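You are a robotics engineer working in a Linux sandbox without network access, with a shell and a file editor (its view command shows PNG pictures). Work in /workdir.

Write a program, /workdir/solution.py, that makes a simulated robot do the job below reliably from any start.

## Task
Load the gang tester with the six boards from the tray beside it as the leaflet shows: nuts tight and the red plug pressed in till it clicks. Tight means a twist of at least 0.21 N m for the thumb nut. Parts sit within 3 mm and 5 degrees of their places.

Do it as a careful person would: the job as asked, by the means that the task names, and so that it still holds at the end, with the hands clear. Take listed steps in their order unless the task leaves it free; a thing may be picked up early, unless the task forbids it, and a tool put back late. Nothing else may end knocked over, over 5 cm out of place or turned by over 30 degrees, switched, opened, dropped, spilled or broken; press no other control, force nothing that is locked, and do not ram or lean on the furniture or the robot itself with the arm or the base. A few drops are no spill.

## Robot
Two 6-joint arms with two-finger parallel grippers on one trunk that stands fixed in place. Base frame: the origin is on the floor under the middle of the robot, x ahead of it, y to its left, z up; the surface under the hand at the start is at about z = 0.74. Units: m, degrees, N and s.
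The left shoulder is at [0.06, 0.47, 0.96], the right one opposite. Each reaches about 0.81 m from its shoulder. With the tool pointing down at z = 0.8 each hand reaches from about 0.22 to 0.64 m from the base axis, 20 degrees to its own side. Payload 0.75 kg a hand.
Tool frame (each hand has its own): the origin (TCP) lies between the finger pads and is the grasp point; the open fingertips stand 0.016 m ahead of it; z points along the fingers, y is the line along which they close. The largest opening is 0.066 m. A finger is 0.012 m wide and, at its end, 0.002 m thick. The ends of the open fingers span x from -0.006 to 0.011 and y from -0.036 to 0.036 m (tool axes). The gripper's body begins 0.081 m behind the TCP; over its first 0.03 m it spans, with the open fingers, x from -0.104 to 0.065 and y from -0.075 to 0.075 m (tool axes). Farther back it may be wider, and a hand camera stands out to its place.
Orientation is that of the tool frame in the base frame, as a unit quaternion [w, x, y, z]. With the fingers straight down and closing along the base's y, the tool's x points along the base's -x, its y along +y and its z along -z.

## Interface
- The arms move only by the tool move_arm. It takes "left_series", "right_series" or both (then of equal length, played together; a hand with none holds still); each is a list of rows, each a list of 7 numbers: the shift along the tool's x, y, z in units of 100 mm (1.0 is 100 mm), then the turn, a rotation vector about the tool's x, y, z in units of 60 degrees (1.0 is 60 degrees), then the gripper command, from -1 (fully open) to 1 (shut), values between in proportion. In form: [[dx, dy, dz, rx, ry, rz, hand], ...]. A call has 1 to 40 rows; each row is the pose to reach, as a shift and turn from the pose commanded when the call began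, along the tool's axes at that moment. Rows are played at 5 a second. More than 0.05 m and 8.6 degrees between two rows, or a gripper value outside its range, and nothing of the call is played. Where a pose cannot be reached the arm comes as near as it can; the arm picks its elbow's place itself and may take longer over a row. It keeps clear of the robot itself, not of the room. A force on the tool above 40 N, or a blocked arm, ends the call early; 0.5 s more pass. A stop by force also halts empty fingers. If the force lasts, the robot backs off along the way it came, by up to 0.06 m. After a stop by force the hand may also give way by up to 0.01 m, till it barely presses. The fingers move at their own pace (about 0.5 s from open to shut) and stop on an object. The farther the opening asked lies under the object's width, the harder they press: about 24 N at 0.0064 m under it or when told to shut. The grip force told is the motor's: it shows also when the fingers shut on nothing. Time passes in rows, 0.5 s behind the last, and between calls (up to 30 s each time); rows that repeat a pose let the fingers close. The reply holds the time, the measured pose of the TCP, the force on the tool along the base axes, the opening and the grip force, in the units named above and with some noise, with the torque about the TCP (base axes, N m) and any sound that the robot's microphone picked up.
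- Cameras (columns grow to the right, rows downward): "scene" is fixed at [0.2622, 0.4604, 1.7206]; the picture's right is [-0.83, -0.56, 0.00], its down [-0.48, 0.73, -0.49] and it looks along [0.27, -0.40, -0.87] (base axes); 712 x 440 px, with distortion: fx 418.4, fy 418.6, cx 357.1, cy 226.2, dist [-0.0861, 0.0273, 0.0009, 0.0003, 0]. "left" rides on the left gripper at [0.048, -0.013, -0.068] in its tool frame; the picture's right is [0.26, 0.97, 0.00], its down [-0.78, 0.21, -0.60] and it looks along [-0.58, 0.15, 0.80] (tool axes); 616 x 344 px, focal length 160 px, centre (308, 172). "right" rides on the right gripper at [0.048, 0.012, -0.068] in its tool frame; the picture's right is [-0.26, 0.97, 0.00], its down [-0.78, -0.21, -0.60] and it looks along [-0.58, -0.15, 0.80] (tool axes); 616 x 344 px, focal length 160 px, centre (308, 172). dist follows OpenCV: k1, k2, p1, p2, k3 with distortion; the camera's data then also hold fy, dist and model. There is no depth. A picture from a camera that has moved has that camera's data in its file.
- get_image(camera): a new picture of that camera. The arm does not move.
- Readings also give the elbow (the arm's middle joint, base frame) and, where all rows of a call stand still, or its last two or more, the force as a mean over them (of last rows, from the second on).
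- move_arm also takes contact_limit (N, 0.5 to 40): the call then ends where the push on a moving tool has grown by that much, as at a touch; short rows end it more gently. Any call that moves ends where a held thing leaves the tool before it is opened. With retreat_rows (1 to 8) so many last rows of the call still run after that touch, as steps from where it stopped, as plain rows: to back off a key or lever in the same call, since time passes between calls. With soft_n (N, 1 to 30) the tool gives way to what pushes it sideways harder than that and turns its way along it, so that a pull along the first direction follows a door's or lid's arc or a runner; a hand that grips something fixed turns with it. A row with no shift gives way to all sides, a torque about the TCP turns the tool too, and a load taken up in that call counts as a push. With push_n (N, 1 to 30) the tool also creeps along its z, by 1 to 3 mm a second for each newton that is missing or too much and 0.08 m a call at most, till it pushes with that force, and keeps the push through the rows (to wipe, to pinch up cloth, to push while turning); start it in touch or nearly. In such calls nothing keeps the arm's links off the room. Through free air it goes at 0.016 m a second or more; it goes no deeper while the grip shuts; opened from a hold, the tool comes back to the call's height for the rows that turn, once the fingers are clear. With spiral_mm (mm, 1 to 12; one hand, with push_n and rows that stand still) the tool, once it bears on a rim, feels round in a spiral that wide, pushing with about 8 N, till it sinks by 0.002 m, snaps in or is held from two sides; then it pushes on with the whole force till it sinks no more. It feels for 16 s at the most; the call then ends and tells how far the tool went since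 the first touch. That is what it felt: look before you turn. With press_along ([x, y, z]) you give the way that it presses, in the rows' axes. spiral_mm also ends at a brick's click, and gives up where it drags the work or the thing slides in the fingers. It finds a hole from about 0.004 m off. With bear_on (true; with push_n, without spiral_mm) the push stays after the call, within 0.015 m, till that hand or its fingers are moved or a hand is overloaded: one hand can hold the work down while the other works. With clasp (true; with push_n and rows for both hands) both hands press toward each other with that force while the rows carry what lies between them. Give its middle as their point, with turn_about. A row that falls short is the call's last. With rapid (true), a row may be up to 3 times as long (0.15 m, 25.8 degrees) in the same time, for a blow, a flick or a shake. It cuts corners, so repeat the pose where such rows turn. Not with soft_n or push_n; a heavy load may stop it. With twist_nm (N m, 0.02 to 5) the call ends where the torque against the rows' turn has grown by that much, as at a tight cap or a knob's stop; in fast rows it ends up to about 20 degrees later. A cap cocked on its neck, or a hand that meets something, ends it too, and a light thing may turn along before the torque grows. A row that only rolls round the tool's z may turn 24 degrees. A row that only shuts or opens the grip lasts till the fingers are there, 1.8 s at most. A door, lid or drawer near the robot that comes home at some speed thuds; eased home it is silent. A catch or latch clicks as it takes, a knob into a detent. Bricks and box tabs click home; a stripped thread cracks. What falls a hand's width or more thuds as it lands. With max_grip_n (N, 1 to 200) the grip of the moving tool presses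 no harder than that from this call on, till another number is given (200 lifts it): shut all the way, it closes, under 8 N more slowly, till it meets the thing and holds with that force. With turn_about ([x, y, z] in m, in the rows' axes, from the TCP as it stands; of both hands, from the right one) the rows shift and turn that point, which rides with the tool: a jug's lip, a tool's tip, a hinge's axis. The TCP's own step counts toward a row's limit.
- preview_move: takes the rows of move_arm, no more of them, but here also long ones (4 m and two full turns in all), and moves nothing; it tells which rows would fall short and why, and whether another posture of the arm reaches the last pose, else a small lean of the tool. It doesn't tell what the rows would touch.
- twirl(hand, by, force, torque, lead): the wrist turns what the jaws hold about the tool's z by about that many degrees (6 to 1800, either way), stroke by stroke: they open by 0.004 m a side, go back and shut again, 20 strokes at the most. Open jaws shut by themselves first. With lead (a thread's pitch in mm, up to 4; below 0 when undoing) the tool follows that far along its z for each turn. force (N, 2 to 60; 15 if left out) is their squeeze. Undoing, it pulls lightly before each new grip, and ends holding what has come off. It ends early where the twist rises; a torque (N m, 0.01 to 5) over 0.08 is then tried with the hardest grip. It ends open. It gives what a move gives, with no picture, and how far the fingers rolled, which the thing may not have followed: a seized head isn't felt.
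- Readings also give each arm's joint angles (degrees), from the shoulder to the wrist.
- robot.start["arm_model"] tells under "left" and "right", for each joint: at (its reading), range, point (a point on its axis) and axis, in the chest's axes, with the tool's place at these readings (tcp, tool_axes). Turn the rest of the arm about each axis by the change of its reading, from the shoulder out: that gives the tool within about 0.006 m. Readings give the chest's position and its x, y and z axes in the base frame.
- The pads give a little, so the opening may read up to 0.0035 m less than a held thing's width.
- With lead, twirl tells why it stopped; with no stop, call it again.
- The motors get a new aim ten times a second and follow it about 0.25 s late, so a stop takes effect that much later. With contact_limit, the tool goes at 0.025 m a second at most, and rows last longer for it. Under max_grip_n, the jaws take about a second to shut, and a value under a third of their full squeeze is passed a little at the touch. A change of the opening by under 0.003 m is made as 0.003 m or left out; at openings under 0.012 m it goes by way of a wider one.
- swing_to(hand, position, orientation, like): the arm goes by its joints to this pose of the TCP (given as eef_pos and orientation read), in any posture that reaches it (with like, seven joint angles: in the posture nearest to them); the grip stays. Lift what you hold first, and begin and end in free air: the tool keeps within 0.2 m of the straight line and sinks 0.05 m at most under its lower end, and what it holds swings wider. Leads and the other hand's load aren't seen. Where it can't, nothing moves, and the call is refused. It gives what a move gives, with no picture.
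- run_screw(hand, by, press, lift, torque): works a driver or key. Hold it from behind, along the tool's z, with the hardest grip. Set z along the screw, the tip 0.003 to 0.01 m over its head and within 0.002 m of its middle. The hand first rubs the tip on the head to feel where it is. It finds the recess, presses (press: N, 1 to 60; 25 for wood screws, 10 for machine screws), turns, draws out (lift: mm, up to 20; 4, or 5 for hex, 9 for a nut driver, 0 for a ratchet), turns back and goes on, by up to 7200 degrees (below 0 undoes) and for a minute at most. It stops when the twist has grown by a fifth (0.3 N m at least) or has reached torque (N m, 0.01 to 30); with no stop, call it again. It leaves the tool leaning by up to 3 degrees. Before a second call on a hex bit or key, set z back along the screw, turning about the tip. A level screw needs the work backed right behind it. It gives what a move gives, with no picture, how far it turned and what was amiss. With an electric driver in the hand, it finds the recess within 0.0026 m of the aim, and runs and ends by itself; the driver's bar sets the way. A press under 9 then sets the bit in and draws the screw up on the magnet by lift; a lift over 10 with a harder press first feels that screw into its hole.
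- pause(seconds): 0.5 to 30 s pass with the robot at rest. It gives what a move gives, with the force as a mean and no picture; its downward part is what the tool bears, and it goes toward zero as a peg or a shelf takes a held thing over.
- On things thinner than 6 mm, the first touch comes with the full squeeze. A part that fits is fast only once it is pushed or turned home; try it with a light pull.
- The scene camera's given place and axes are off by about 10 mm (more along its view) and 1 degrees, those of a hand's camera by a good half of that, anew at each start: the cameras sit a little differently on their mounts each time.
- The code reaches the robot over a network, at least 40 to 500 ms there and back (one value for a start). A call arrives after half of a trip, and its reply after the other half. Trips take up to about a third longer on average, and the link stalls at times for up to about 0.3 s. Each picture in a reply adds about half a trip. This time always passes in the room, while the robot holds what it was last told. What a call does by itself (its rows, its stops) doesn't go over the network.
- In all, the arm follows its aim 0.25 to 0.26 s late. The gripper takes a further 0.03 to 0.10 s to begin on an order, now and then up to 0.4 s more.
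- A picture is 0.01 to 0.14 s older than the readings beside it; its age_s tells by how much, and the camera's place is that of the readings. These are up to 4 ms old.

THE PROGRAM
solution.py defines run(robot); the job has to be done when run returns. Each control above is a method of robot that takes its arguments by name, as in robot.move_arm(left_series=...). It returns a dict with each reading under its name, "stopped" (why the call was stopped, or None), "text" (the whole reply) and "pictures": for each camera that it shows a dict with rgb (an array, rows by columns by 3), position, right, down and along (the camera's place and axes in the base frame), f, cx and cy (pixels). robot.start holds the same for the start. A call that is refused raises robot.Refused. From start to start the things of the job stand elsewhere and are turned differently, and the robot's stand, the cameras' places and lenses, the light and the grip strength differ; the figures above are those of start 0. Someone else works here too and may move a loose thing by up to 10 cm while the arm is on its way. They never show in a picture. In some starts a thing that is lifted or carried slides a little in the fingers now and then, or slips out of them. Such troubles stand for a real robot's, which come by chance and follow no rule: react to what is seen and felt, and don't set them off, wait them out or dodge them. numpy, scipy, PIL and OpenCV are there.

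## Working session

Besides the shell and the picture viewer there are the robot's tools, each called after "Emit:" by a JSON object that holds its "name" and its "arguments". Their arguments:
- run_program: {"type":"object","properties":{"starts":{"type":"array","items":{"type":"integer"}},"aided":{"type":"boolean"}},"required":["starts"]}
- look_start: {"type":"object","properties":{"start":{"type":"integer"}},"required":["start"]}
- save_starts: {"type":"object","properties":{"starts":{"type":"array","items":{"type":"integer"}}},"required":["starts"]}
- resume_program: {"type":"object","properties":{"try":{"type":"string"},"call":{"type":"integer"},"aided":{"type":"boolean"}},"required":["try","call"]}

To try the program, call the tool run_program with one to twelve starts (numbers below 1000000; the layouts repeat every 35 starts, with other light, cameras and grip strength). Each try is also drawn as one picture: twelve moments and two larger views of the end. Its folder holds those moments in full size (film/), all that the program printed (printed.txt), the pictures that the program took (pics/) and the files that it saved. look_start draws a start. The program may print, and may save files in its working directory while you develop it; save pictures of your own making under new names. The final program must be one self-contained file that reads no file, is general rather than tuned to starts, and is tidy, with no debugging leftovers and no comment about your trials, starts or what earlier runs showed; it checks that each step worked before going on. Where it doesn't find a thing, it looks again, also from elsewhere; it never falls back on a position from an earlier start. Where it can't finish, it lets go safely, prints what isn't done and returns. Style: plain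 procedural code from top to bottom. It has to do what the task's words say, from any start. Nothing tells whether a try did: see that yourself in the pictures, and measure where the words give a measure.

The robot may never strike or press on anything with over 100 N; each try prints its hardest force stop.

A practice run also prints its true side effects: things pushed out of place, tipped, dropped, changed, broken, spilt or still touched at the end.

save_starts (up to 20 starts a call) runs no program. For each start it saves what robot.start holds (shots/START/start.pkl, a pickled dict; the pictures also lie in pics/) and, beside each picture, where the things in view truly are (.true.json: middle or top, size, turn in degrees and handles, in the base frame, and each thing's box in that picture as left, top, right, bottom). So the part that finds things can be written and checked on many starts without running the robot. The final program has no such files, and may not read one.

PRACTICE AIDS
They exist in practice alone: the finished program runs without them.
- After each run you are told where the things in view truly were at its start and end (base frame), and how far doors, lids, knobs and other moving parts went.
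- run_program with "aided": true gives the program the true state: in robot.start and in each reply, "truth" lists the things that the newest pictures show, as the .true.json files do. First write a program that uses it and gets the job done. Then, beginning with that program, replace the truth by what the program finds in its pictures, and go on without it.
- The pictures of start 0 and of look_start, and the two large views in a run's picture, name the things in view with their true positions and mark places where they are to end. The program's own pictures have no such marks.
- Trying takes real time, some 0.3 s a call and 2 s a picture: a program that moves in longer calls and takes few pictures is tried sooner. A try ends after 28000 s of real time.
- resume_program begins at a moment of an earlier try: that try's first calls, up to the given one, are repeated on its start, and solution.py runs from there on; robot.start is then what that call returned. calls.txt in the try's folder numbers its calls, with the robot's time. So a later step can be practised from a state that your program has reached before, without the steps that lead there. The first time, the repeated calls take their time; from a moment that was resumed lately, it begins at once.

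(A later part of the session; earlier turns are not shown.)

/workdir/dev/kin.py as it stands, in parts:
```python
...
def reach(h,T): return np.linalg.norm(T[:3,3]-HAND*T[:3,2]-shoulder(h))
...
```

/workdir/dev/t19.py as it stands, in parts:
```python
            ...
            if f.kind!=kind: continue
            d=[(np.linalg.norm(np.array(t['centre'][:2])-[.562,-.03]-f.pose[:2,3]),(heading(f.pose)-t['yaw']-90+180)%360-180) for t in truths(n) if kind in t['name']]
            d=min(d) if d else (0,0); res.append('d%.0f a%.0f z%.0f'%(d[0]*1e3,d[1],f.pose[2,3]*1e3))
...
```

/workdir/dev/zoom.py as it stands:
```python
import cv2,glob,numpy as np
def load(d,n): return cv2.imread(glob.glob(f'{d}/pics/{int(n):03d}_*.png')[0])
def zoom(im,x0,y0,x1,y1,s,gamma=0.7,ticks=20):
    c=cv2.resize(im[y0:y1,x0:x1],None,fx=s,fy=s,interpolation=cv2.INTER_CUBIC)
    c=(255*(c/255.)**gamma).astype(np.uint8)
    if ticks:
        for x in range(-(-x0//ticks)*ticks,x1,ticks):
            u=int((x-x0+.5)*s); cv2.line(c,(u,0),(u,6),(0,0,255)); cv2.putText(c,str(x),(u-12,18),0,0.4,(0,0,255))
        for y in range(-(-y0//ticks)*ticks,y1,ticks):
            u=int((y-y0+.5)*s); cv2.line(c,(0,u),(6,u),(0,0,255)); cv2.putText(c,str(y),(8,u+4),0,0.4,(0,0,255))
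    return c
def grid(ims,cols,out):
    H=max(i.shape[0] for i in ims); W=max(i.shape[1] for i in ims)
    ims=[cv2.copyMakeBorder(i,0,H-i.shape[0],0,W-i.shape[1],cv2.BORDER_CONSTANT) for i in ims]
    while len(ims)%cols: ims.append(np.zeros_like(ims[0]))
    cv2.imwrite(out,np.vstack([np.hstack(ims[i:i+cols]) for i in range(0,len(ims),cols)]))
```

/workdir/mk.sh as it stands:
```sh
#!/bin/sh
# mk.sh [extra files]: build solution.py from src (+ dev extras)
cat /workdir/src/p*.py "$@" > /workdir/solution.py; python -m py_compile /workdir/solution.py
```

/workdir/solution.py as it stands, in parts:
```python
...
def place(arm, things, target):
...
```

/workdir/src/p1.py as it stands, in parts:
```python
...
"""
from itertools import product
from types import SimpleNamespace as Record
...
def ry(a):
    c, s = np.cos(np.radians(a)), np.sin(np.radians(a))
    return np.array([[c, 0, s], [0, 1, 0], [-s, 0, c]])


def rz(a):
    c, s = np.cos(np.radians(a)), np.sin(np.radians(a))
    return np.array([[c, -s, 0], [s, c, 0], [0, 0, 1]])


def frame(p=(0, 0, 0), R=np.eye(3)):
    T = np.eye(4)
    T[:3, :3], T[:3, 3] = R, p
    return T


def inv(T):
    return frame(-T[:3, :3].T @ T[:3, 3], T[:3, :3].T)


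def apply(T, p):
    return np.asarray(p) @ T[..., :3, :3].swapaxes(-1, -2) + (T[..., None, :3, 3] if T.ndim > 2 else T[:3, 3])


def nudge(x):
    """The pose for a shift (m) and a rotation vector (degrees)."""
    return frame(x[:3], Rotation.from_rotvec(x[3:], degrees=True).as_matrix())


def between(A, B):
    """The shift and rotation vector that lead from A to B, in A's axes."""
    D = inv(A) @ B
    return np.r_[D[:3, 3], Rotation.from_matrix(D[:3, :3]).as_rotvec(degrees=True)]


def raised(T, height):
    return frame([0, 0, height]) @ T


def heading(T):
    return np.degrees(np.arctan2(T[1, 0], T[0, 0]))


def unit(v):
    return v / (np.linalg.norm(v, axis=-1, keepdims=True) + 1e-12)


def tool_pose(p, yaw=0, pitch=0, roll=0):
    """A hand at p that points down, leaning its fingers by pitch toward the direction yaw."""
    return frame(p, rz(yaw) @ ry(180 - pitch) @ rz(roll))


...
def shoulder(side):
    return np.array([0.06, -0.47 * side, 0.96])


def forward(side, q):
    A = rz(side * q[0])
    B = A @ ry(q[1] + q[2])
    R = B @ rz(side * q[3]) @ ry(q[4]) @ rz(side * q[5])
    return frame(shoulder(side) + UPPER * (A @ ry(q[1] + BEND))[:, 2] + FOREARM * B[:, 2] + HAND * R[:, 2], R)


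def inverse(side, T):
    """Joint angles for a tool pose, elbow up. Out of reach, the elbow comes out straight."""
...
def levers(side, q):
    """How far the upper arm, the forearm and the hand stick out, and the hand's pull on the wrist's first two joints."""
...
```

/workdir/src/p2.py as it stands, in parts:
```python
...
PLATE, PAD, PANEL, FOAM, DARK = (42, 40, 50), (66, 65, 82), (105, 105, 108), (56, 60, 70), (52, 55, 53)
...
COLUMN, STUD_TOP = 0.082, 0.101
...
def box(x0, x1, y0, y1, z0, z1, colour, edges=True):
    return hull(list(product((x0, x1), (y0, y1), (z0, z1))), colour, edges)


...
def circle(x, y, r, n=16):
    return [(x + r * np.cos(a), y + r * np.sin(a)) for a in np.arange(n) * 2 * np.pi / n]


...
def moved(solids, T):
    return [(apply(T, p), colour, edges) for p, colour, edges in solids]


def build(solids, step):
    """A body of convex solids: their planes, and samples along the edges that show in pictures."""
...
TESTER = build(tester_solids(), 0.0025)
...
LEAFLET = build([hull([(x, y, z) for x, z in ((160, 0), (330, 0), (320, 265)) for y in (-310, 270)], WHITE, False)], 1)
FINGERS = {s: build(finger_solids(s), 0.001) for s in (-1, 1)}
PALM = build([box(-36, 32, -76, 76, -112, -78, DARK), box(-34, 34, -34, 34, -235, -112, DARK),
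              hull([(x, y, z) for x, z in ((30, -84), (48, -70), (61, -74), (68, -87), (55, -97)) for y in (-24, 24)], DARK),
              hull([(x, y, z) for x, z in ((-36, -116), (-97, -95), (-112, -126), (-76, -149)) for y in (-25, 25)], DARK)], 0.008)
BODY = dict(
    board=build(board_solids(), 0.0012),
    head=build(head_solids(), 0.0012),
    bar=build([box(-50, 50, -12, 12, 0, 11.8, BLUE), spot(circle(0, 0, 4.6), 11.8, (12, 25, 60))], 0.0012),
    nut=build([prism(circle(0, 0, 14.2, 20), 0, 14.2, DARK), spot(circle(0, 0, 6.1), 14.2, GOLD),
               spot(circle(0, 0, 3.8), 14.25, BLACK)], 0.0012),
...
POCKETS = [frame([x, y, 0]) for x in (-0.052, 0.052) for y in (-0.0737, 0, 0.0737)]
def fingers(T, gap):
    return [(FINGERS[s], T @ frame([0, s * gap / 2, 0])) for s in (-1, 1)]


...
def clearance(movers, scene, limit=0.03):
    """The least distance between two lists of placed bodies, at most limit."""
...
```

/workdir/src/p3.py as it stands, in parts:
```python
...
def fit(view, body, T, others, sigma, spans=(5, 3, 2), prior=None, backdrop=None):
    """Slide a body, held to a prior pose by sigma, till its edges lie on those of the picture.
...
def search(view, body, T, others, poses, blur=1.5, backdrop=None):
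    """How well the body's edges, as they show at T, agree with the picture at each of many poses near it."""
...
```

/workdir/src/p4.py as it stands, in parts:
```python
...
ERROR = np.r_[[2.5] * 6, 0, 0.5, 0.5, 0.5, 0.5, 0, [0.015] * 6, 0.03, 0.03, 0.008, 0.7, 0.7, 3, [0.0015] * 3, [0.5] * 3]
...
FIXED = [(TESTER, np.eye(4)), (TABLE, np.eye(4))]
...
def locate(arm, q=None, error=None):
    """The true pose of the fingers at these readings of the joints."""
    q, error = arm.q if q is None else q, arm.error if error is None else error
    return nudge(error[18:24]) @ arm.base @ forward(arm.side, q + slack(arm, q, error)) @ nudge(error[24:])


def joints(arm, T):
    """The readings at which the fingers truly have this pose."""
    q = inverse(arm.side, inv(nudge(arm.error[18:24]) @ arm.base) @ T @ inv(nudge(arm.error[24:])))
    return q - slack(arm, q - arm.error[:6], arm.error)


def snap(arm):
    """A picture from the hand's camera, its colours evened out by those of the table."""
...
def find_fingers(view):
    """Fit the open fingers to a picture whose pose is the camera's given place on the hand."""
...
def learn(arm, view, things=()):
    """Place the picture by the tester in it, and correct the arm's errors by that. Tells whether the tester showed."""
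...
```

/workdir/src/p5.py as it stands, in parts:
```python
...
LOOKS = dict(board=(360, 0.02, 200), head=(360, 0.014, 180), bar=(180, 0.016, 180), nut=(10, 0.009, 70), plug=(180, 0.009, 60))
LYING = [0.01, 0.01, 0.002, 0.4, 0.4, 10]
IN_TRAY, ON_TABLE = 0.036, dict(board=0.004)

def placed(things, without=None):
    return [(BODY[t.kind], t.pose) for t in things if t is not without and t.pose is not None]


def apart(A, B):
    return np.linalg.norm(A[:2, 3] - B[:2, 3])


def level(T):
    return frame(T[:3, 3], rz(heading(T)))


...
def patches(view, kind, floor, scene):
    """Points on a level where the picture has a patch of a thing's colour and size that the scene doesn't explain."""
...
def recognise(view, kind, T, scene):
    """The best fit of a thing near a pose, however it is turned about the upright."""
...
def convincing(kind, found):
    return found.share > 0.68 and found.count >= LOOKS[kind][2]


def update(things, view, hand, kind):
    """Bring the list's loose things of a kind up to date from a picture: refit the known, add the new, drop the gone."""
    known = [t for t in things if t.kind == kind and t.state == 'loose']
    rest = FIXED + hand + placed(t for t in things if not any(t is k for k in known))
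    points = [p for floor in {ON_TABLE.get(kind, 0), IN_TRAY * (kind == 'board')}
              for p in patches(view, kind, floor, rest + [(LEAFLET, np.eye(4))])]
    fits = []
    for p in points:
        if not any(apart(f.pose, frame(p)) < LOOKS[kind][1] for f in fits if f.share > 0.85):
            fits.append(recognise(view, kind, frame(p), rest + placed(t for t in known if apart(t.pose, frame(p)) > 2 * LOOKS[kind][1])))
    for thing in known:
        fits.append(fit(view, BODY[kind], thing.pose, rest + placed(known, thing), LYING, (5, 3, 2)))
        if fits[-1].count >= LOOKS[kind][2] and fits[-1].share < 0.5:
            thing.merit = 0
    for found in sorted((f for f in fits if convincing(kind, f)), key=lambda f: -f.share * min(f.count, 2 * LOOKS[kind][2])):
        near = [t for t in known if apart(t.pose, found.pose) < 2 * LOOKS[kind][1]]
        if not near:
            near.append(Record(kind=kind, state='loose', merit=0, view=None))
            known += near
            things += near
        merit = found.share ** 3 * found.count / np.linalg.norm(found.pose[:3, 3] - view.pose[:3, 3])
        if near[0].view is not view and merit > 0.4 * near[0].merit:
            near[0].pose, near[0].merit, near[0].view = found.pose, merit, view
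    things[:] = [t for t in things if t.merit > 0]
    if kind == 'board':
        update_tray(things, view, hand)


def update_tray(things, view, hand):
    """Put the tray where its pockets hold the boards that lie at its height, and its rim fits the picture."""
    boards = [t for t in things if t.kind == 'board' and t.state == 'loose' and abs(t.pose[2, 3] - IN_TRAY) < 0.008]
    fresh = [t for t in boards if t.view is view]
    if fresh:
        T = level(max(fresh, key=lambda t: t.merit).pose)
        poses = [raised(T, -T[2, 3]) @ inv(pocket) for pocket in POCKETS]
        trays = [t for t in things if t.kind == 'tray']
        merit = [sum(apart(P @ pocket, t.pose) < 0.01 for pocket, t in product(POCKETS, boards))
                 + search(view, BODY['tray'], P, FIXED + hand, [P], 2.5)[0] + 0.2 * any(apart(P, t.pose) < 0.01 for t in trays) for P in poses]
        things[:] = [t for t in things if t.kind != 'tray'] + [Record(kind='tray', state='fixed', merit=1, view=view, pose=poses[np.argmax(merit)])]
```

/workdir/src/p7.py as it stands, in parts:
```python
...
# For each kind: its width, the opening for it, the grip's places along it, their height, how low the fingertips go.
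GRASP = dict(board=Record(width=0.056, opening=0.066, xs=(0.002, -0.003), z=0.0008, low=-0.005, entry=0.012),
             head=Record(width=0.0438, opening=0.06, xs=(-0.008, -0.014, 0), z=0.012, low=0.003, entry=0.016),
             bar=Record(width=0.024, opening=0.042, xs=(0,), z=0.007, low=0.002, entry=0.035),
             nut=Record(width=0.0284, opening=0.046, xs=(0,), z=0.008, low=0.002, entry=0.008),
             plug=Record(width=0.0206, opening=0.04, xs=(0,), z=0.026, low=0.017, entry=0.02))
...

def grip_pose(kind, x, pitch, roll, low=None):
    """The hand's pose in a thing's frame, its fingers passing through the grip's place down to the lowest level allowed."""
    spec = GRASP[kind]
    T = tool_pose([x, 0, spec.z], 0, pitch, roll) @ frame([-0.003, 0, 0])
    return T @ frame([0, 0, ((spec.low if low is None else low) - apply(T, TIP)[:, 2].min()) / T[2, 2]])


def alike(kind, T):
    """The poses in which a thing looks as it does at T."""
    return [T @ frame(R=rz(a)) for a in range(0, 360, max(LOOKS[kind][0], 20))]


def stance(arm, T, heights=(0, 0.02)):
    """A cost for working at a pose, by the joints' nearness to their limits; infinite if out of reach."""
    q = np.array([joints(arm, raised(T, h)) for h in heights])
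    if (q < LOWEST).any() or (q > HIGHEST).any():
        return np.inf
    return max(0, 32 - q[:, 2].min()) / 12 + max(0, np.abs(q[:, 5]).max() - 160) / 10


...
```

```bash
cd /workdir && cat > dev/t27.py <<'E'
from core import *
O=pickle.load(open('/workdir/runs/013_start3/out.pkl','rb'))
def six(T,A): return np.r_[(T[:3,3]-A[:3,3])*1e3,Rotation.from_matrix(T[:3,:3]@A[:3,:3].T).as_rotvec(degrees=True)]
E=np.array([six(forward(1,o['q']),forward(1,o['want'])) for o in O if o['tag']=='runup'])
print(len(E))
for a in np.array_split(E,10): print(a.mean(0),a.std(0))
E
cd dev && python t27.py; python - <<'E'
import sys; sys.path.insert(0,'/workdir/dev')
from core import *
c=json.load(open('/workdir/start0/pics/000_scene.json')); print({k:v for k,v in c.items() if k!='rgb'})
K=np.array([[418.4,0,357.1],[0,418.6,226.2],[0,0,1]])
for uv in((540,193),(465,355),(500,278)):
    n=cv2.undistortPoints(np.array([[uv]],float),K,np.array([-0.0861,0.0273,0.0009,0.0003,0]))[0,0]
    d=n[0]*np.array(c['right'])+n[1]*np.array(c['down'])+np.array(c['along']); p=np.array(c['position'])
    print((p+d*(0.833-p[2])/d[2])*1e3)
E
```

```text
50
[-0.3  -0.67 -1.24 -0.03  0.08  0.03] [0.67 1.36 1.86 0.17 0.16 0.13]
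[ 0.06 -0.89 -0.82 -0.05  0.11 -0.02] [0.72 1.64 1.13 0.18 0.13 0.12]
[-0.22 -0.2  -1.14 -0.05  0.13  0.05] [0.98 1.18 1.67 0.15 0.18 0.11]
[-1.41  0.23 -3.23 -0.3   0.33 -0.  ] [1.58 1.29 5.78 0.5  0.29 0.11]
[-0.76 -0.77 -5.48 -0.23  0.31  0.03] [0.63 1.11 4.34 0.29 0.28 0.14]
[ 0.78  0.43  1.2  -0.   -0.1   0.01] [0.42 0.5  0.9  0.11 0.1  0.14]
[-0.48 -0.38 -0.77 -0.1  -0.03 -0.05] [0.21 0.77 2.23 0.25 0.15 0.1 ]
[ 0.31 -1.19 -0.4  -0.1   0.12 -0.01] [0.74 1.14 0.67 0.14 0.13 0.17]
[-0.44  0.57 -1.17 -0.14 -0.02  0.09] [0.87 0.77 1.74 0.15 0.1  0.06]
[-0.37  0.19 -1.09 -0.11  0.1   0.01] [0.57 0.91 1.21 0.13 0.16 0.11]
{'position': [0.2622, 0.4604, 1.7206], 'right': [-0.8318, -0.5551, 0.0], 'down': [-0.4849, 0.7265, -0.4868], 'along': [0.2703, -0.4049, -0.8735], 'f': 418.4, 'cx': 357.1, 'cy': 226.2, 'fy': 418.6, 'dist': [-0.0861, 0.0273, 0.0009, 0.0003, 0], 'model': 'radial', 'age_s': 0.029}
[ 198.25 -295.36  833.  ]
[177.35 180.26 833.  ]
[188.66 -20.04 833.  ]
```

```bash
cd /workdir && cp -r src dev/src_v1 && python - <<'E'
import re
p='src/p2.py'; s=open(p).read()
s=s.replace("""               0.004))
POCKETS""","""               0.004),
    stand=build([box(-300, 205, -650, 650, 700, 840, DARK, False)], 1))
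POCKETS""")
open(p,'w').write(s)

p='src/p5.py'; s=open(p).read()
a=s.index('def update(things'); b=s.index('def update_tray')
s=s[:a]+'''def refit(view, thing, scene):
    """The best fit of a thing near its known pose; a head is tried both ways round."""
    turns = (0, 180) if thing.kind == 'head' else (0,)
    return max((fit(view, BODY[thing.kind], thing.pose @ frame(R=rz(a)), scene, LYING) for a in turns), key=lambda f: f.share)


def loose(things, kind):
    return [t for t in things if t.kind == kind and t.state == 'loose']


def update(things, view, kind):
    """Bring the loose things of a kind up to date from a picture: refit the known, add the new, drop the gone."""
    known, (_, size, least) = loose(things, kind), LOOKS[kind]
    rest = FIXED + view.hand + placed(t for t in things if t.kind != kind or t.state != 'loose')
    fits = [refit(view, thing, rest + placed(known, thing)) for thing in known]
    for thing, found in zip(known, fits):
        if found.count >= least and found.share < 0.5:
            thing.merit = 0
    sure = [f.pose for f in fits if f.share > 0.8]
    explained = rest + [(BODY[kind], T) for T in sure] + [(LEAFLET, np.eye(4))]
    for p in [p for floor in {ON_TABLE[kind], IN_TRAY * (kind == 'board')} for p in patches(view, kind, floor, explained)]:
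        if not any(apart(T, frame(p)) < size for T in sure):
            fits.append(recognise(view, kind, frame(p), rest + placed(t for t in known if apart(t.pose, frame(p)) > 2 * size)))
            sure += [fits[-1].pose] * int(fits[-1].share > 0.85)
    for found in sorted((f for f in fits if convincing(kind, f)), key=lambda f: -f.share * min(f.count, 2 * least)):
        near = [t for t in known if apart(t.pose, found.pose) < 2 * size]
        if not near:
            near.append(Record(kind=kind, state='loose', merit=0, view=None))
            known += near
            things += near
        merit = found.share ** 3 * found.count / np.linalg.norm(found.pose[:3, 3] - view.pose[:3, 3])
        if near[0].view is not view and merit > 0.4 * near[0].merit:
            near[0].pose, near[0].merit, near[0].view = found.pose, merit, view
    things[:] = [t for t in things if t.merit > 0]
    if kind == 'board':
        update_tray(things, view)


'''+s[b:]
s=s.replace("def update_tray(things, view, hand):","def update_tray(things, view):").replace("FIXED + hand, [P]","FIXED + view.hand, [P]")
s=s.replace("IN_TRAY, ON_TABLE = 0.036, dict(board=0.004)","IN_TRAY, ON_TABLE = 0.036, dict(board=0.004, head=0, bar=0, nut=0, plug=0)")
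s=s.replace("{ON_TABLE[kind], IN_TRAY * (kind == 'board')}","[ON_TABLE[kind]] + [IN_TRAY] * (kind == 'board')")
s=s.replace("if t is not without and t.pose is not None]","if t is not without and t.state != 'held']")
s=s.replace("boards = [t for t in things if t.kind == 'board' and t.state == 'loose' and abs","boards = [t for t in loose(things, 'board') if abs")
open(p,'w').write(s)
E
cat > src/p6.py <<'E'


# ---------------------------------------------------------------- moving an arm

LOWEST, HIGHEST = np.array([-100, -60, 20, -120, 12, -171]), np.array([100, 85, 165, 120, 122, 171])


class Trouble(Exception):
    """A step that didn't work."""


def lag(side, q, sense):
    """How far the joints trail their command: by gravity, and by friction against the way they last moved."""
    upper, fore, hand, twist, tilt = levers(side, q)
    sag = [0, 0.891 * upper + 0.963 * fore + 0.118 * hand - 0.3, 0.159 + 0.254 * fore + 0.046 * hand, 0.374 * twist, 0.206 * tilt, 0]
    return sag - sense * [0.05, 0.288 + 0.41 * upper + 0.27 * fore, 0.33, 0.13, 0.155, 0.146]


def note(arm, reply):
    turn = Rotation.from_quat(np.roll(reply[arm.name + '_orientation'], -1))
    arm.q = inverse(arm.side, frame(reply[arm.name + '_eef_pos'], turn.as_matrix()))
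    arm.gap, arm.force, arm.torque = (np.array(reply[arm.name + key]) for key in ('_finger_gap', '_ft_force', '_torque'))
    arm.stopped, arm.text = reply.get('stopped'), reply.get('text', '')


def anchor(arm):
    """Command the arm to just where it is, so that it presses on nothing and its command is known."""
    arm.goal, arm.sense = arm.q, np.zeros(6)
    q = arm.q - lag(arm.side, arm.q, arm.sense)
    arm.aim = forward(arm.side, q)
    turn = np.roll(Rotation.from_matrix(arm.aim[:3, :3]).as_quat(), 1)
    with suppress(arm.robot.Refused):
        note(arm, arm.robot.swing_to(hand=arm.name, position=arm.aim[:3, 3].tolist(), orientation=turn.tolist(),
                                     like=np.insert(q, 2, 0).tolist()))


def send(arm, aims, **options):
    for start in range(0, len(aims), 40):
        some = aims[start:start + 40]
        rows = [[*(between(arm.aim, aim) / [0.1, 0.1, 0.1, 60, 60, 60]).tolist(), arm.grip] for aim in some]
        note(arm, arm.robot.move_arm(**{arm.name + '_series': rows}, **options))
        arm.aim = some[-1]
        if arm.stopped:
            reason = arm.stopped
            anchor(arm)
            raise Trouble(reason)


def play(arm, path, step=0.035, touching=False):
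    """Lead the joints along a path with their lag made up for, in rows of about the given length."""
    aims, aim = [arm.aim], arm.aim
    for q in path:
        arm.sense = np.where(np.abs(q - arm.goal) > [0.03, 0.06, 0.1, 0.15, 0.15, 0.15], np.sign(q - arm.goal), arm.sense)
        for p in np.linspace(arm.goal, q, int(np.abs(q - arm.goal).max() / max(0.2, 12 * step)) + 2):
            before, aim = aim, forward(arm.side, p - lag(arm.side, p, arm.sense))
            d = between(aims[-1], aim)
            if before is not aims[-1] and (np.linalg.norm(d[:3]) > step or np.linalg.norm(d[3:]) > min(8, 300 * step)):
                aims.append(before)
        arm.goal = q
    send(arm, aims[1:] + [aim, aim])
    if not touching:
        arm.goal = arm.q


def within_reach(arm, T, elbow=LOWEST[2] + 2):
    """The joints for a pose; where that would stretch the elbow too far, the hand leans outward."""
    for _ in range(50):
        q = joints(arm, T)
        if q[2] > elbow:
            break
        outward = T[:3, 3] - apply(arm.base, shoulder(arm.side))
        T = frame(T[:3, 3], Rotation.from_rotvec(0.006 * unit(np.cross(T[:3, 2], outward))).as_matrix() @ T[:3, :3])
    return q


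def straight(arm, A, B, elbow=LOWEST[2] + 2):
    d = between(A, B)
    count = int(max(np.linalg.norm(d[:3]) / 0.015, np.linalg.norm(d[3:]) / 8)) + 1
    return [within_reach(arm, A @ nudge(d * (k + 1) / count), elbow) for k in range(count)]


def upward(arm, q, height):
    """The way straight up from a posture, without stretching the arm much farther."""
    A = locate(arm, q)
    return [q] + straight(arm, A, raised(A, height), np.clip(q[2] - 1, LOWEST[2] + 2, 40))


def slide(arm, T, step=0.012, touching=False):
    play(arm, straight(arm, locate(arm, arm.goal), T), step, touching)


def set_fingers(arm, gap, **options):
    """Take any push off the hand, then open to a gap, or shut with 0."""
    arm.goal, arm.sense = arm.q, np.zeros(6)
    rest = forward(arm.side, arm.q - lag(arm.side, arm.q, arm.sense))
    send(arm, [rest])
    arm.grip = float(np.clip(1 - gap / 0.033, -1, 1))
    send(arm, [rest] * 2, **options)
    arm.goal = arm.q


def hand_bodies(arm, T):
    return [(PALM, T)] + fingers(T, arm.gap) + ([(BODY[arm.load.kind], T @ arm.held)] if arm.load else [])


def obstacles(things, without=None):
    return FIXED + [(LEAFLET, np.eye(4))] + placed(things, without)


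def travel(arm, things, q):
    """Go to a posture: up, across and down, no higher than it takes to clear everything."""
    anchor(arm)
    start, end, scene = locate(arm)[2, 3], locate(arm, q)[2, 3], obstacles(things)
    best = Record(room=-1)
    for height in np.arange(max(start, end), 0.32, 0.02).tolist() or [end]:
        rise, fall = upward(arm, arm.q, height - start), upward(arm, q, height - end)[::-1]
        room = 0.02
        for p in np.linspace(rise[-1], fall[0], int(np.abs((rise[-1] - fall[0]) * [1, 1, 1, 0.3, 0.3, 0.2]).max() / 1.2) + 3):
            room = clearance(hand_bodies(arm, locate(arm, p)), scene, room) if room > best.room else room
        if room > best.room:
            best = Record(room=room, path=rise + fall)
        if room > 0.0199:
            break
    if best.room < 0.003:
        raise Trouble('no free way for the arm')
    play(arm, best.path)
E
sed -i 's/^from itertools import product/from contextlib import suppress\nfrom itertools import product/' src/p1.py
python - <<'E'
p='/workdir/src/p7.py'; s=open(p).read()
a=s.index('def stance(')
s=s[:a]+'''def stance(arm, T, height=0.02):
    """A cost for working at a pose and above it, by the joints' nearness to their limits; infinite if out of reach."""
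    q = np.array([joints(arm, raised(T, h)) for h in (0, height)])
    if (q < LOWEST).any() or (q > HIGHEST).any():
        return np.inf
    return max(0, 42 - q[:, 2].min()) / 10 + max(0, np.abs(q[:, 5]).max() - 160) / 10


def crowding(kind, T, scene, heights):
    """A cost for how near the open hand comes to other things on its way down to a pose."""
    room = 0.008
    for h in heights:
        S = raised(T, h)
        room = clearance(fingers(S, GRASP[kind].opening), scene, room) if room > 0 else room
        room = clearance([(PALM, S)], scene, room + 0.004) - 0.004 if room > 0 else room
    return np.inf if room < 0.0005 else (0.008 - room) * 250


def choose_grip(arms, things, kind, sources, targets):
    """The best way for one arm to take one of the sources, each a thing and its pose, to one of the targets."""
    spec, ends, best = GRASP[kind], [], Record(cost=np.inf)
    for arm, (rank, x), pitch, roll in product(arms, enumerate(spec.xs), range(-51, 52, 3), (0, 180)):
        G = grip_pose(kind, x, pitch, roll)
        sight = np.degrees(np.arccos(unit(apply(G, arm.eye[:3, 3]) - [x, 0, 0])[2]))
        cost = abs(pitch) / 20 + max(0, sight - 25) / 15 + rank / 3
        ends += [(cost + stance(arm, D @ G, spec.entry + 0.004), arm, G, D) for D in targets]
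    for cost, arm, G, D in sorted(ends, key=lambda end: end[0]):
        if cost < best.cost:
            cost += crowding(kind, D @ G, obstacles(things), (0, 0.015, spec.entry))
        if cost < best.cost:
            for total, thing, S in sorted(((cost + stance(arm, S @ G), t, S) for t, S in sources), key=lambda start: start[0]):
                if total < best.cost:
                    total += crowding(kind, S @ G, obstacles(things, thing), (0, 0.015, 0.035))
                if total < best.cost:
                    best = Record(cost=total, arm=arm, G=G, thing=thing, source=S, target=D)
    return best


def free_spots(things, kind):
    """Poses on the table in front of the tester, where both arms can take a thing with any grip."""
    spots = [frame([x, y, ON_TABLE[kind]], rz(yaw)) for x, y in product((-0.21, -0.25), (0.03, 0.11, -0.05)) for yaw in range(0, 360, 30)]
    return [T for T in spots if clearance([(BODY[kind], T)], [(TESTER, np.eye(4))] + placed(things), 0.021) > 0.02]


def plan(arms, things, kind, targets):
    """The next carry for a seat: straight there, or else to a spot from which a better grip can be had."""
    sources = [(thing, T) for thing in loose(things, kind) for T in alike(kind, level(thing.pose))]
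    direct = choose_grip(arms, things, kind, sources, targets)
    onward = choose_grip(arms, things, kind, [(None, T) for T in free_spots(things, kind)], targets)
    if direct.cost <= onward.cost + 2.5:
        return direct
    relay = choose_grip(arms, things, kind, sources, alike(kind, onward.source))
    return relay if relay.cost < np.inf else direct


def seats():
    """Where everything belongs, in the order of the leaflet; what is hard to reach comes first in each step."""
    nests = [frame([0, COLUMN * k, 0], rz(a)) for k, a in ((1, 0), (0, 180), (1, 180), (0, 0), (-1, 0), (-1, 180))]
    columns = (0, COLUMN, -COLUMN)
    return ([('board', nest @ frame([0.066, 0, 0.0555])) for nest in nests]
            + [('head', nests[k] @ frame([0.033, 0, 0.0552])) for k in (3, 1, 0, 2, 4, 5)]
            + [('bar', frame([0, y, 0.0739])) for y in columns] + [('nut', frame([0, y, STUD_TOP])) for y in columns]
            + [('plug', frame([-0.06, -0.149, 0.044]))])
'''
s=s.replace("z=0.0008, low=-0.005,","z=0.0008, low=-0.003,")
s=s.replace("def grip_pose(kind, x, pitch, roll, low=None):","def grip_pose(kind, x, pitch, roll):").replace("((spec.low if low is None else low) - apply","(spec.low - apply")
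open(p,'w').write(s)
E
cat > src/p8.py <<'E'


# ---------------------------------------------------------------- looking about

# Where a hand looks from (base frame, for the right hand): x, y, z, yaw, pitch, roll.
LOOKOUTS = [(0.47, -0.12, 1.0, 20, 35, 170), (0.36, 0.0, 0.92, 25, 28, 170), (0.50, -0.08, 0.93, 30, 10, 0),
            (0.56, -0.33, 0.97, 5, 35, 185), (0.44, -0.36, 0.98, 5, 25, 185)]
REST = (0.36, -0.40, 1.0, 0, 15, 190)


def connect(robot, name, side):
    arm = Record(robot=robot, name=name, side=side, grip=-1.0, load=None, held=None,
                 base=frame([-0.56, 0.03, -0.74]), error=np.zeros(len(ERROR)), doubt=np.diag(ERROR ** 2),
                 seen_at=np.zeros(6), balance=np.ones(3, np.float32))
    note(arm, robot.start)
    anchor(arm)
    return arm


def posture(arm, x, y, z, yaw, pitch, roll):
    return inverse(arm.side, tool_pose([x, arm.side * y, z], arm.side * yaw, pitch, arm.side * roll))


def park(arm, things):
    if np.abs(arm.q - posture(arm, *REST)).max() > 5:
        travel(arm, things, posture(arm, *REST))


def look(arm, things):
    view = snap(arm)
    load = [(BODY[arm.load.kind], locate(arm) @ arm.held)] if arm.load else []
    view.placed = learn(arm, view, placed(things) + load)
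    view.hand = fingers(locate(arm), arm.gap)
    return view


def update_all(things, view):
    for kind in LOOKS:
        update(things, view, kind)


def calibrate(arm, things):
    """Look the table over, and learn from that where the camera sits on the hand and how the arm errs."""
    views = []
    for lookout in LOOKOUTS:
        play(arm, [posture(arm, *lookout)])
        views.append(snap(arm))
    play(arm, [posture(arm, *REST)])
    arm.eye = max((find_fingers(view) for view in views), key=lambda f: f[0])[1]
    for view in views:
        learn(arm, view)
    for view in views:
        T = locate(arm, view.q)
        view.pose, view.hand = T @ arm.eye, fingers(T, view.gap)
        update_all(things, view)


def survey(arms, things, kind):
    """Look from one place after another till a loose thing of a kind has shown."""
    for arm, other in (arms, arms[::-1]):
        park(other, things)
        arm.grip = -1.0
        for lookout in LOOKOUTS:
            travel(arm, things, posture(arm, *lookout))
            view = look(arm, things)
            update_all(things, view)
            if any(thing.view is view for thing in loose(things, kind)):
                return


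# ---------------------------------------------------------------- taking up and setting down

PRESS = 0.007


def check_load(arm, things):
    """Measure how the load sits in the fingers, and give its pose."""
    view = look(arm, things)
    body, T, scene = BODY[arm.load.kind], locate(arm), FIXED + view.hand + placed(things)
    P = T @ arm.held
    slips = np.array([frame([0.002 * x, 0, 0.002 * z], ry(5 * a)) for x, z, a in product(range(-6, 7), range(-6, 7), range(-3, 4))])
    starts = [P, P @ slips[search(view, body, P, scene, P @ slips).argmax()]]
    found = max((fit(view, body, S, scene, [0.004, 0.0006, 0.004, 0.7, 6, 0.7], (3, 2, 2)) for S in starts), key=lambda f: f.share)
    if found.share > 0.55 and found.count > 40:
        arm.held = inv(T) @ found.pose
    arm.found = found
    return T @ arm.held


def sighted(thing, view, expected):
    """The thing's pose as this picture shows it, turned as expected."""
    if thing.view is not view:
        thing.merit = 0
        raise Trouble(f'a {thing.kind} is not where it was')
    seen = min(alike(thing.kind, level(thing.pose)), key=lambda T: np.abs(between(expected, T)[3:]).max())
    seen = frame(seen[:3, 3], expected[:3, :3]) if thing.kind == 'nut' else seen
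    if apart(seen, expected) > 0.015 or abs(between(expected, seen)[5]) > 10:
        raise Trouble(f'a {thing.kind} has moved')
    return seen


def pick(arm, things, grip):
    thing, spec = grip.thing, GRASP[grip.thing.kind]
    arm.grip = 1 - spec.opening / 0.033
    travel(arm, things, within_reach(arm, raised(grip.source @ grip.G, 0.04)))
    thing.merit = 1
    view = look(arm, things)
    update_all(things, view)
    source = sighted(thing, view, grip.source)
    if crowding(thing.kind, source @ grip.G, obstacles(things, thing), (0, 0.015)) == np.inf:
        raise Trouble(f'no room to take a {thing.kind}')
    slide(arm, raised(source @ grip.G, 0.015))
    view = look(arm, things)
    update(things, view, thing.kind)
    source = sighted(thing, view, source)
    goal = raised(source @ grip.G, -0.0025 * (thing.kind == 'board'))
    slide(arm, goal, 0.006)
    miss = (goal - locate(arm))[:3, 3]
    if np.linalg.norm(miss) > 0.003:
        slide(arm, frame(miss / 2) @ goal, 0.006)
    set_fingers(arm, 0)
    if not -0.005 < arm.gap - spec.width < 0.002:
        raise Trouble(f'the fingers missed a {thing.kind}')
    held = inv(locate(arm)) @ source
    arm.load, thing.state = thing, 'held'
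    arm.held = frame(held[:3, 3] * [1, 0, 1], inv(grip.G)[:3, :3])
    play(arm, upward(arm, arm.q, 0.03), 0.012)
    check_load(arm, things)


def standing_off(kind, P, target):
    """How far the highest corner of a thing stands above its place."""
    corners = BODY[kind].corners * [1, 1, 0]
    return (apply(P, corners) - apply(target, corners))[:, 2].max()


def seated(kind, P, target):
    return standing_off(kind, P, target) < 0.0018 and apart(P, target) < 0.002


def settle(arm, things, target):
    """Press the load lightly onto its place, steer it by the pictures and work it about till it drops in."""
    kind, shift = arm.load.kind, np.zeros(2)
    for turn in range(6):
        off = between(target, locate(arm) @ arm.held)
        depth = min(off[2], GRASP[kind].entry) - PRESS if turn else -PRESS
        depth = max(depth, -PRESS) if off[2] > GRASP[kind].entry - 0.01 and kind == 'bar' else -PRESS
        if kind == 'bar' and turn == 0:
            depth = 0.027 - PRESS
        ring = circle(*shift, min(0.001 + 0.0005 * turn, 0.003), 8) if turn else []
        goals = [target @ frame([x, y, depth]) @ inv(arm.held) for x, y in [shift] + ring + [shift]]
        play(arm, straight(arm, locate(arm, arm.goal), goals[0]) + [within_reach(arm, T) for T in goals[1:]], 0.004, True)
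        P = check_load(arm, things)
        if seated(kind, P, target):
            return True
        shift = np.clip(shift - 0.6 * between(target, P)[:2], -0.005, 0.005)
    return False


def approach(arm, things, target):
    """Bring the load to just above its place."""
    entry = GRASP[arm.load.kind].entry
    travel(arm, things, within_reach(arm, raised(target @ inv(arm.held), entry + 0.02)))
    check_load(arm, things)
    slide(arm, raised(target @ inv(arm.held), entry))
    check_load(arm, things)


def release(arm, things):
    """Let go, back off, and see where the thing has come to lie."""
    thing = arm.load
    thing.pose, thing.state, thing.merit, arm.load = locate(arm) @ arm.held, 'loose', 1, None
    set_fingers(arm, min(GRASP[thing.kind].width + 0.012, 0.066))
    play(arm, upward(arm, arm.q, 0.03), 0.012)
    view = look(arm, things)
    found = fit(view, BODY[thing.kind], thing.pose, FIXED + view.hand + placed(things, thing), [0.01] * 3 + [5] * 3)
    arm.found = found
    if found.share > 0.55:
        thing.pose = found.pose
    return found.share > 0.55


def set_down(arm, things, target):
    approach(arm, things, target)
    slide(arm, raised(target @ inv(arm.held), -0.003), 0.006, True)
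    release(arm, things)


def fit_in(arm, things, target):
    """Seat the load. Tells whether it sits right once the fingers are gone."""
    thing = arm.load
    for _ in range(3):
        approach(arm, things, target)
        if settle(arm, things, target):
            break
    return release(arm, things) and seated(thing.kind, thing.pose, target)
E
cat > src/p9.py <<'E'


# ---------------------------------------------------------------- the job

def recover(arm, things):
    """Get the hand empty and clear after a step that didn't work."""
    things[:] = [t for t in things if t.merit > 0]
    if arm.load:
        release(arm, things)
    else:
        set_fingers(arm, min(arm.gap + 0.015, 0.066))
        play(arm, upward(arm, arm.q, 0.03), 0.012)


def install(arms, things, kind, seat):
    """Fill one seat. Tells whether that worked."""
    targets = alike(kind, seat)
    for _ in range(8):
        grip = plan(arms, things, kind, targets)
        if grip.cost == np.inf:
            survey(arms, things, kind)
            continue
        arm = grip.arm
        try:
            park(arms[arm is arms[0]], things)
            pick(arm, things, grip)
            if apart(grip.target, seat) > 0.01:
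                set_down(arm, things, grip.target)
            elif fit_in(arm, things, grip.target):
                grip.thing.state = 'set'
                return True
        except Trouble as trouble:
            print(trouble)
            recover(arm, things)
    return False


def prepare(robot):
    left, right = arms = [connect(robot, 'left', -1), connect(robot, 'right', 1)]
    things = []
    play(left, [posture(left, *REST)])
    for arm in (right, left):
        calibrate(arm, things)
    things.append(Record(kind='stand', state='fixed', merit=1, view=None, pose=nudge(right.error[18:24]) @ right.base))
    return arms, things
E
cat > dev/hook.py <<'E'


# ---- dev hooks
import pickle,time,copy,json,os,traceback
np.set_printoptions(linewidth=220,suppress=True,precision=1)
LOGF=open('log.txt','w'); NV=[0]; MM=np.array([1e3,1e3,1e3,1,1,1]); NOW=[0]; TRUTH=[None]; NC=[0]; TARGET=[np.eye(4)]
def log(*a): print('%6.1f'%NOW[0],*a,file=LOGF,flush=True)
def six(T,A=np.eye(4)):
    return np.r_[(T[:3,3]-A[:3,3])*1e3,Rotation.from_matrix(T[:3,:3]@A[:3,:3].T).as_rotvec(degrees=True)]
def wrap(name):
    def deco(f):
        if name in globals():
            g=globals()[name]; globals()[name]=lambda *a,**k: f(g,*a,**k)
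    return deco
class Spy:
    def __init__(s,r): s.r=r; s.start=r.start; s.Refused=r.Refused
    def __getattr__(s,n):
        f=getattr(s.r,n)
        def call(**k):
            NC[0]+=1
            try: out=f(**k)
            except s.Refused as e: log('REFUSED',n,e); raise
            NOW[0]=out.get('t',NOW[0])
            if out.get('truth'): TRUTH[0]=out['truth']
            txt=' '.join(l for l in out.get('text','').split('\n') if not l.startswith(('left_','right_','chest','t:')))
            if out.get('stopped') or any(w in txt for w in('sound','click','thud','crack','short')) or n not in('move_arm','get_image','swing_to'): log('TEXT',n,'|',txt[:400])
            return out
        return call
NAMES=dict(board='board',head='head',bar='bar',nut='nut',plug='plug')
def true_of(kind,P):
    tr=TRUTH[0]
    if not tr: return ''
    tr=tr['things'] if isinstance(tr,dict) else tr
    c=[(np.array(t.get('middle',t.get('top',[9,9,9])))-[.559,-.03,.74],t) for t in tr if NAMES[kind] in t['name']]
    if not c: return ''
    p,t=min(c,key=lambda c:np.linalg.norm(c[0]-P[:3,3]))
    return 'TRUE %s %s'%((p*1e3).round(1),t.get('turn')) if np.linalg.norm(p-P[:3,3])<.04 else 'TRUE far'
@wrap('slide')
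def _(g,arm,T,*a,**k):
    A=locate(arm); g(arm,T,*a,**k); log('  slide',arm.name[0],'by',six(T,A)[:3],'err',six(locate(arm),T),'F',arm.force)
@wrap('travel')
def _(g,arm,things,q,*a,**k):
    t0=time.process_time(); g(arm,things,q,*a,**k); T=locate(arm,q); log('  travel',arm.name[0],(T[:3,3]*1e3).round(),'err',six(locate(arm),T),'q',arm.q.round(),'cpu %.1f'%(time.process_time()-t0))
@wrap('set_fingers')
def _(g,arm,gap,**k):
    A=locate(arm); g(arm,gap,**k); log('  fingers %.0f ->%.1f'%(gap*1e3,arm.gap*1e3),'moved',six(locate(arm),A)[:3],'F',arm.force)
@wrap('look')
def _(g,arm,things):
    A=locate(arm); v=g(arm,things); NV[0]+=1; arm.innov=six(locate(arm),A); arm.placed=v.placed
    if not arm.load: log('  look',NV[0],'call',NC[0],v.placed,arm.innov[:3])
    os.makedirs('views',exist_ok=True)
    pickle.dump(dict(rgb=np.clip(v.rgb,0,255).astype(np.uint8),pose=v.pose,T=locate(arm),gap=float(arm.gap),held=arm.held,load=arm.load and arm.load.kind,name=arm.name,q=arm.q,truth=TRUTH[0],
                     things=[(t.kind,t.state,t.pose) for t in things if t.state!='held']),open('views/%d.pkl'%NV[0],'wb'))
    return v
@wrap('check_load')
def _(g,arm,things):
    H=arm.held; P=g(arm,things); f=arm.found
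    log('  load v%d'%NV[0],'+' if arm.placed else '-','%.2f/%d'%(f.share,f.count),'slip',(between(H,arm.held)*MM)[[0,2,4]],'off',six(P,TARGET[0]),'up %.1f'%(1e3*standing_off(arm.load.kind,P,TARGET[0])),'Fz %.0f'%arm.force[2],true_of(arm.load.kind,P)); return P
@wrap('release')
def _(g,arm,things):
    t=arm.load; r=g(arm,things); f=arm.found
    log('RELEASED',t.kind,'%.2f/%d'%(f.share,f.count),six(t.pose,TARGET[0]),'up %.1f'%(1e3*standing_off(t.kind,t.pose,TARGET[0])),true_of(t.kind,t.pose)); return r
@wrap('update_all')
def _(g,things,view):
    old={id(t):t.pose for t in things}; keep=list(things); t0=time.process_time(); g(things,view)
    log('  update',''.join('%s%d '%(k,len(loose(things,k))) for k in LOOKS),'new',[(t.kind,six(t.pose)[[0,1,2,5]].round().tolist()) for t in things if id(t) not in old and t.kind!='tray' and NV[0]],'gone',[t.kind for t in keep if t.merit==0],'cpu %.1f'%(time.process_time()-t0))
def desc(o):
    if o.cost==np.inf: return None
    z=o.G[:3,2]; return '%s c%.1f p%.0f %s from %s to %s'%(o.arm.name[0],o.cost,np.degrees(np.arctan2(z[0],-z[2])),'flip' if o.G[1,1]<0 else '',six(o.source)[[0,1,2,5]].round(),six(o.target)[[0,1,2,5]].round())
@wrap('plan')
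def _(g,arms,things,kind,*a):
    t0=time.process_time(); o=g(arms,things,kind,*a); log('PLAN',kind,desc(o),'call',NC[0],'cpu %.1f'%(time.process_time()-t0))
    if o.cost<np.inf: TARGET[0]=o.target
    return o
@wrap('recover')
def _(g,*a,**k):
    log('TROUBLE',traceback.format_exc().strip().split('\n')[-1]); return g(*a,**k)
def save_state(arms,things,tag):
    ts=[Record(**{**vars(t),'view':None}) for t in things]
    pickle.dump(([{**{k:v for k,v in vars(a).items() if k!='robot'},'load':next((c for c,t in zip(ts,things) if t is a.load),None)} for a in arms],ts,NC[0]),open('state_%s.pkl'%tag,'wb')); log('STATE',tag,'call',NC[0],'cpu %.0f real %.0f'%(time.process_time(),time.time()-T0))
def load_state(robot,path):
    A,things,NC[0]=pickle.load(open(path,'rb')); return [Record(robot=robot,**a) for a in A],things
T0=time.time()
def run(robot):
    robot=Spy(robot)
    try: main(robot)
    except Exception: log(traceback.format_exc()); print(traceback.format_exc()[-400:])
E
cat > dev/ex9.py <<'E'
def main(robot):
    arms,things=prepare(robot); log([(t.kind,six(t.pose)[[0,1,2,5]].round().tolist()) for t in things])
    for i,(kind,seat) in enumerate(seats()[:15]):
        save_state(arms,things,i)
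        if not install(arms,things,kind,seat): log('FAILED',i); break
    save_state(arms,things,15)
E
./mk.sh dev/hook.py dev/ex9.py; python -c "
import json;print(json.load(open('/workdir/shots/2/pics/000_scene.true.json'))['things'][0])"; python - <<'E'
import pickle
d=pickle.load(open('/workdir/runs/011_start2/views/30.pkl','rb')); print(type(d['truth']), str(d['truth'])[:500])
E
```

```text
{'name': 'untested board', 'centre': [0.487, 0.367, 0.777], 'size': [0.056, 0.084, 0.01], 'yaw': -79.0, 'tilt': 0, 'foot_top_z': [0.772, 0.782], 'box': [282, 168, 303, 184]}
<class 'list'> [{'name': 'untested board', 'centre': [0.495, 0.052, 0.8], 'size': [0.056, 0.084, 0.01], 'yaw': 89.0, 'tilt': 4, 'foot_top_z': [0.792, 0.808]}, {'name': 'probe head', 'centre': [0.405, -0.249, 0.751], 'size': [0.044, 0.05, 0.023], 'yaw': -87.0, 'tilt': 0, 'foot_top_z': [0.74, 0.763]}, {'name': 'untested board', 'centre': [0.493, -0.031, 0.797], 'size': [0.056, 0.084, 0.01], 'yaw': 90.0, 'tilt': 0, 'foot_top_z': [0.792, 0.802]}, {'name': 'probe head', 'centre': [0.597, -0.109, 0.811], 'size': [0.
```

```bash
cd /workdir && python - <<'E'
p='dev/hook.py'; s=open(p).read()
s=s.replace("t.get('middle',t.get('top',[9,9,9]))","t['centre']").replace("return 'TRUE %s %s'%((p*1e3).round(1),t.get('turn'))","return 'TRUE %s y%d t%d'%((p*1e3).round(),t['yaw'],t['tilt'])")
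open(p,'w').write(s)
E
./mk.sh dev/hook.py dev/ex9.py; cat > dev/t28.py <<'E'
from core import *
A,things,_=pickle.load(open('/workdir/runs/011_start9/state_a.pkl','rb')); arms=[Record(**a) for a in A]
things.append(Record(kind='stand', state='fixed', merit=1, view=None, pose=nudge(arms[1].error[18:24]) @ arms[1].base))
for kind,seat in seats()[:15]:
    for k in range(3):
        t0=time.process_time(); o=plan(arms,things,kind,alike(kind,seat))
        if o.cost==np.inf: print(kind,None); break
        z=o.G[:3,2]; print(kind,o.arm.name,'c%.1f p%.0f'%(o.cost,np.degrees(np.arctan2(z[0],-z[2]))),o.G[1,1]<0,(o.target[:2,3]*1e3).round(),round(heading(o.target)),'q2 %.0f'%joints(o.arm,o.target@o.G)[2],'cpu %.1f'%(time.process_time()-t0))
        o.thing.pose=o.target
        if apart(o.target,seat)<.01: o.thing.state='set'; break
E
cd dev && python t28.py
```

```text
board left c2.4 p0 False [-210.   30.] -90 q2 62 cpu 4.2
board left c3.6 p42 True [66. 82.] 0 q2 44 cpu 0.8
board left c3.7 p-33 False [-66.   0.] 180 q2 42 cpu 11.6
board left c2.7 p-6 False [-66.  82.] 180 q2 45 cpu 15.0
board left c3.5 p-3 False [-210.   30.] 90 q2 69 cpu 5.0
board right c8.8 p48 False [66.  0.] 0 q2 29 cpu 0.9
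board left c3.6 p0 False [-210.   30.] 90 q2 65 cpu 8.7
board right c3.2 p33 True [ 66. -82.] 0 q2 51 cpu 1.6
board left c3.7 p0 False [-210.   30.] 0 q2 63 cpu 23.6
board right c2.5 p-3 False [-66. -82.] 180 q2 58 cpu 7.1
head right c3.4 p39 True [33.  0.] 0 q2 42 cpu 4.7
head right c3.3 p-30 False [-33.   0.] 180 q2 46 cpu 12.5
head right c2.5 p-3 False [-210.   30.] -90 q2 62 cpu 14.7
head left c3.5 p30 True [33. 82.] 0 q2 46 cpu 5.0
head right c2.6 p-3 False [-210.   30.] 0 q2 59 cpu 16.5
head left c3.2 p-18 False [-33.  82.] 180 q2 44 cpu 10.2
head right c3.2 p18 True [ 33. -82.] 0 q2 46 cpu 11.3
head None
bar right c3.7 p36 True [0. 0.] 0 q2 47 cpu 4.9
bar right c4.6 p-12 True [-210.   30.] -120 q2 77 cpu 10.8
bar left c3.2 p24 True [ 0. 82.] 0 q2 45 cpu 4.1
bar right c4.4 p15 False [  0. -82.] 0 q2 48 cpu 21.3
```

```bash
cd /workdir/dev && python -m cProfile -s tottime t28.py 2>&1 | sed -n 24,44p | cut -c1-130; python - <<'E'
from core import *
print([(n,len(b.skin),len(b.planes),b.planes.shape[1]) for n,b in [('t',TESTER),('f',FINGERS[1]),('p',PALM)]+list(BODY.items())])
A,things,_=pickle.load(open('/workdir/runs/011_start9/state_a.pkl','rb')); print([t.kind for t in things])
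E
```

```text
   Ordered by: internal time

   ncalls  tottime  percall  cumtime  percall filename:lineno(function)
  1913990   75.475    0.000  193.023    0.000 p2.py:135(depth_in)
  9717089   50.115    0.000   50.115    0.000 {method 'reduce' of 'numpy.ufunc' objects}
  3859964   43.624    0.000   45.776    0.000 p1.py:43(apply)
    88739    9.462    0.000  240.518    0.003 p2.py:143(clearance)
  1913990    9.063    0.000    9.063    0.000 {built-in method numpy._core._multiarray_umath.c_einsum}
  2100876    7.774    0.000   17.068    0.000 p1.py:39(inv)
  1913990    7.703    0.000    7.703    0.000 {method 'nonzero' of 'numpy.ndarray' objects}
  3143221    7.608    0.000   13.628    0.000 _linalg.py:2623(norm)
  2599137    5.237    0.000    7.317    0.000 _twodim_base_impl.py:176(eye)
  2577913    4.070    0.000   11.326    0.000 p1.py:33(frame)
  5741970    2.811    0.000   41.983    0.000 {method 'sum' of 'numpy.ndarray' objects}
  3127106    2.775    0.000    2.775    0.000 {method 'dot' of 'numpy.ndarray' objects}
    93443    2.659    0.000    4.941    0.000 p1.py:91(inverse)
  5741970    1.791    0.000   39.171    0.000 _methods.py:49(_sum)
  3859964    1.596    0.000    1.596    0.000 {method 'swapaxes' of 'numpy.ndarray' objects}
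   186887    1.561    0.000    2.257    0.000 p1.py:47(nudge)
  9569950    1.536    0.000    1.536    0.000 einsumfunc.py:1049(_einsum_dispatcher)
[('t', 4666, 67, 14), ('f', 428, 3, 11), ('p', 408, 4, 7), ('board', 487, 7, 16), ('head', 764, 22, 14), ('bar', 207, 2, 18), ('nut', 280, 3, 22), ('plug', 188, 2, 10), ('tray', 2876, 8, 6), ('stand', 20, 1, 6)]
['head', 'head', 'bar', 'bar', 'bar', 'nut', 'head', 'head', 'nut', 'head', 'head', 'nut', 'plug', 'board', 'board', 'board', 'board', 'board', 'board', 'tray']
```

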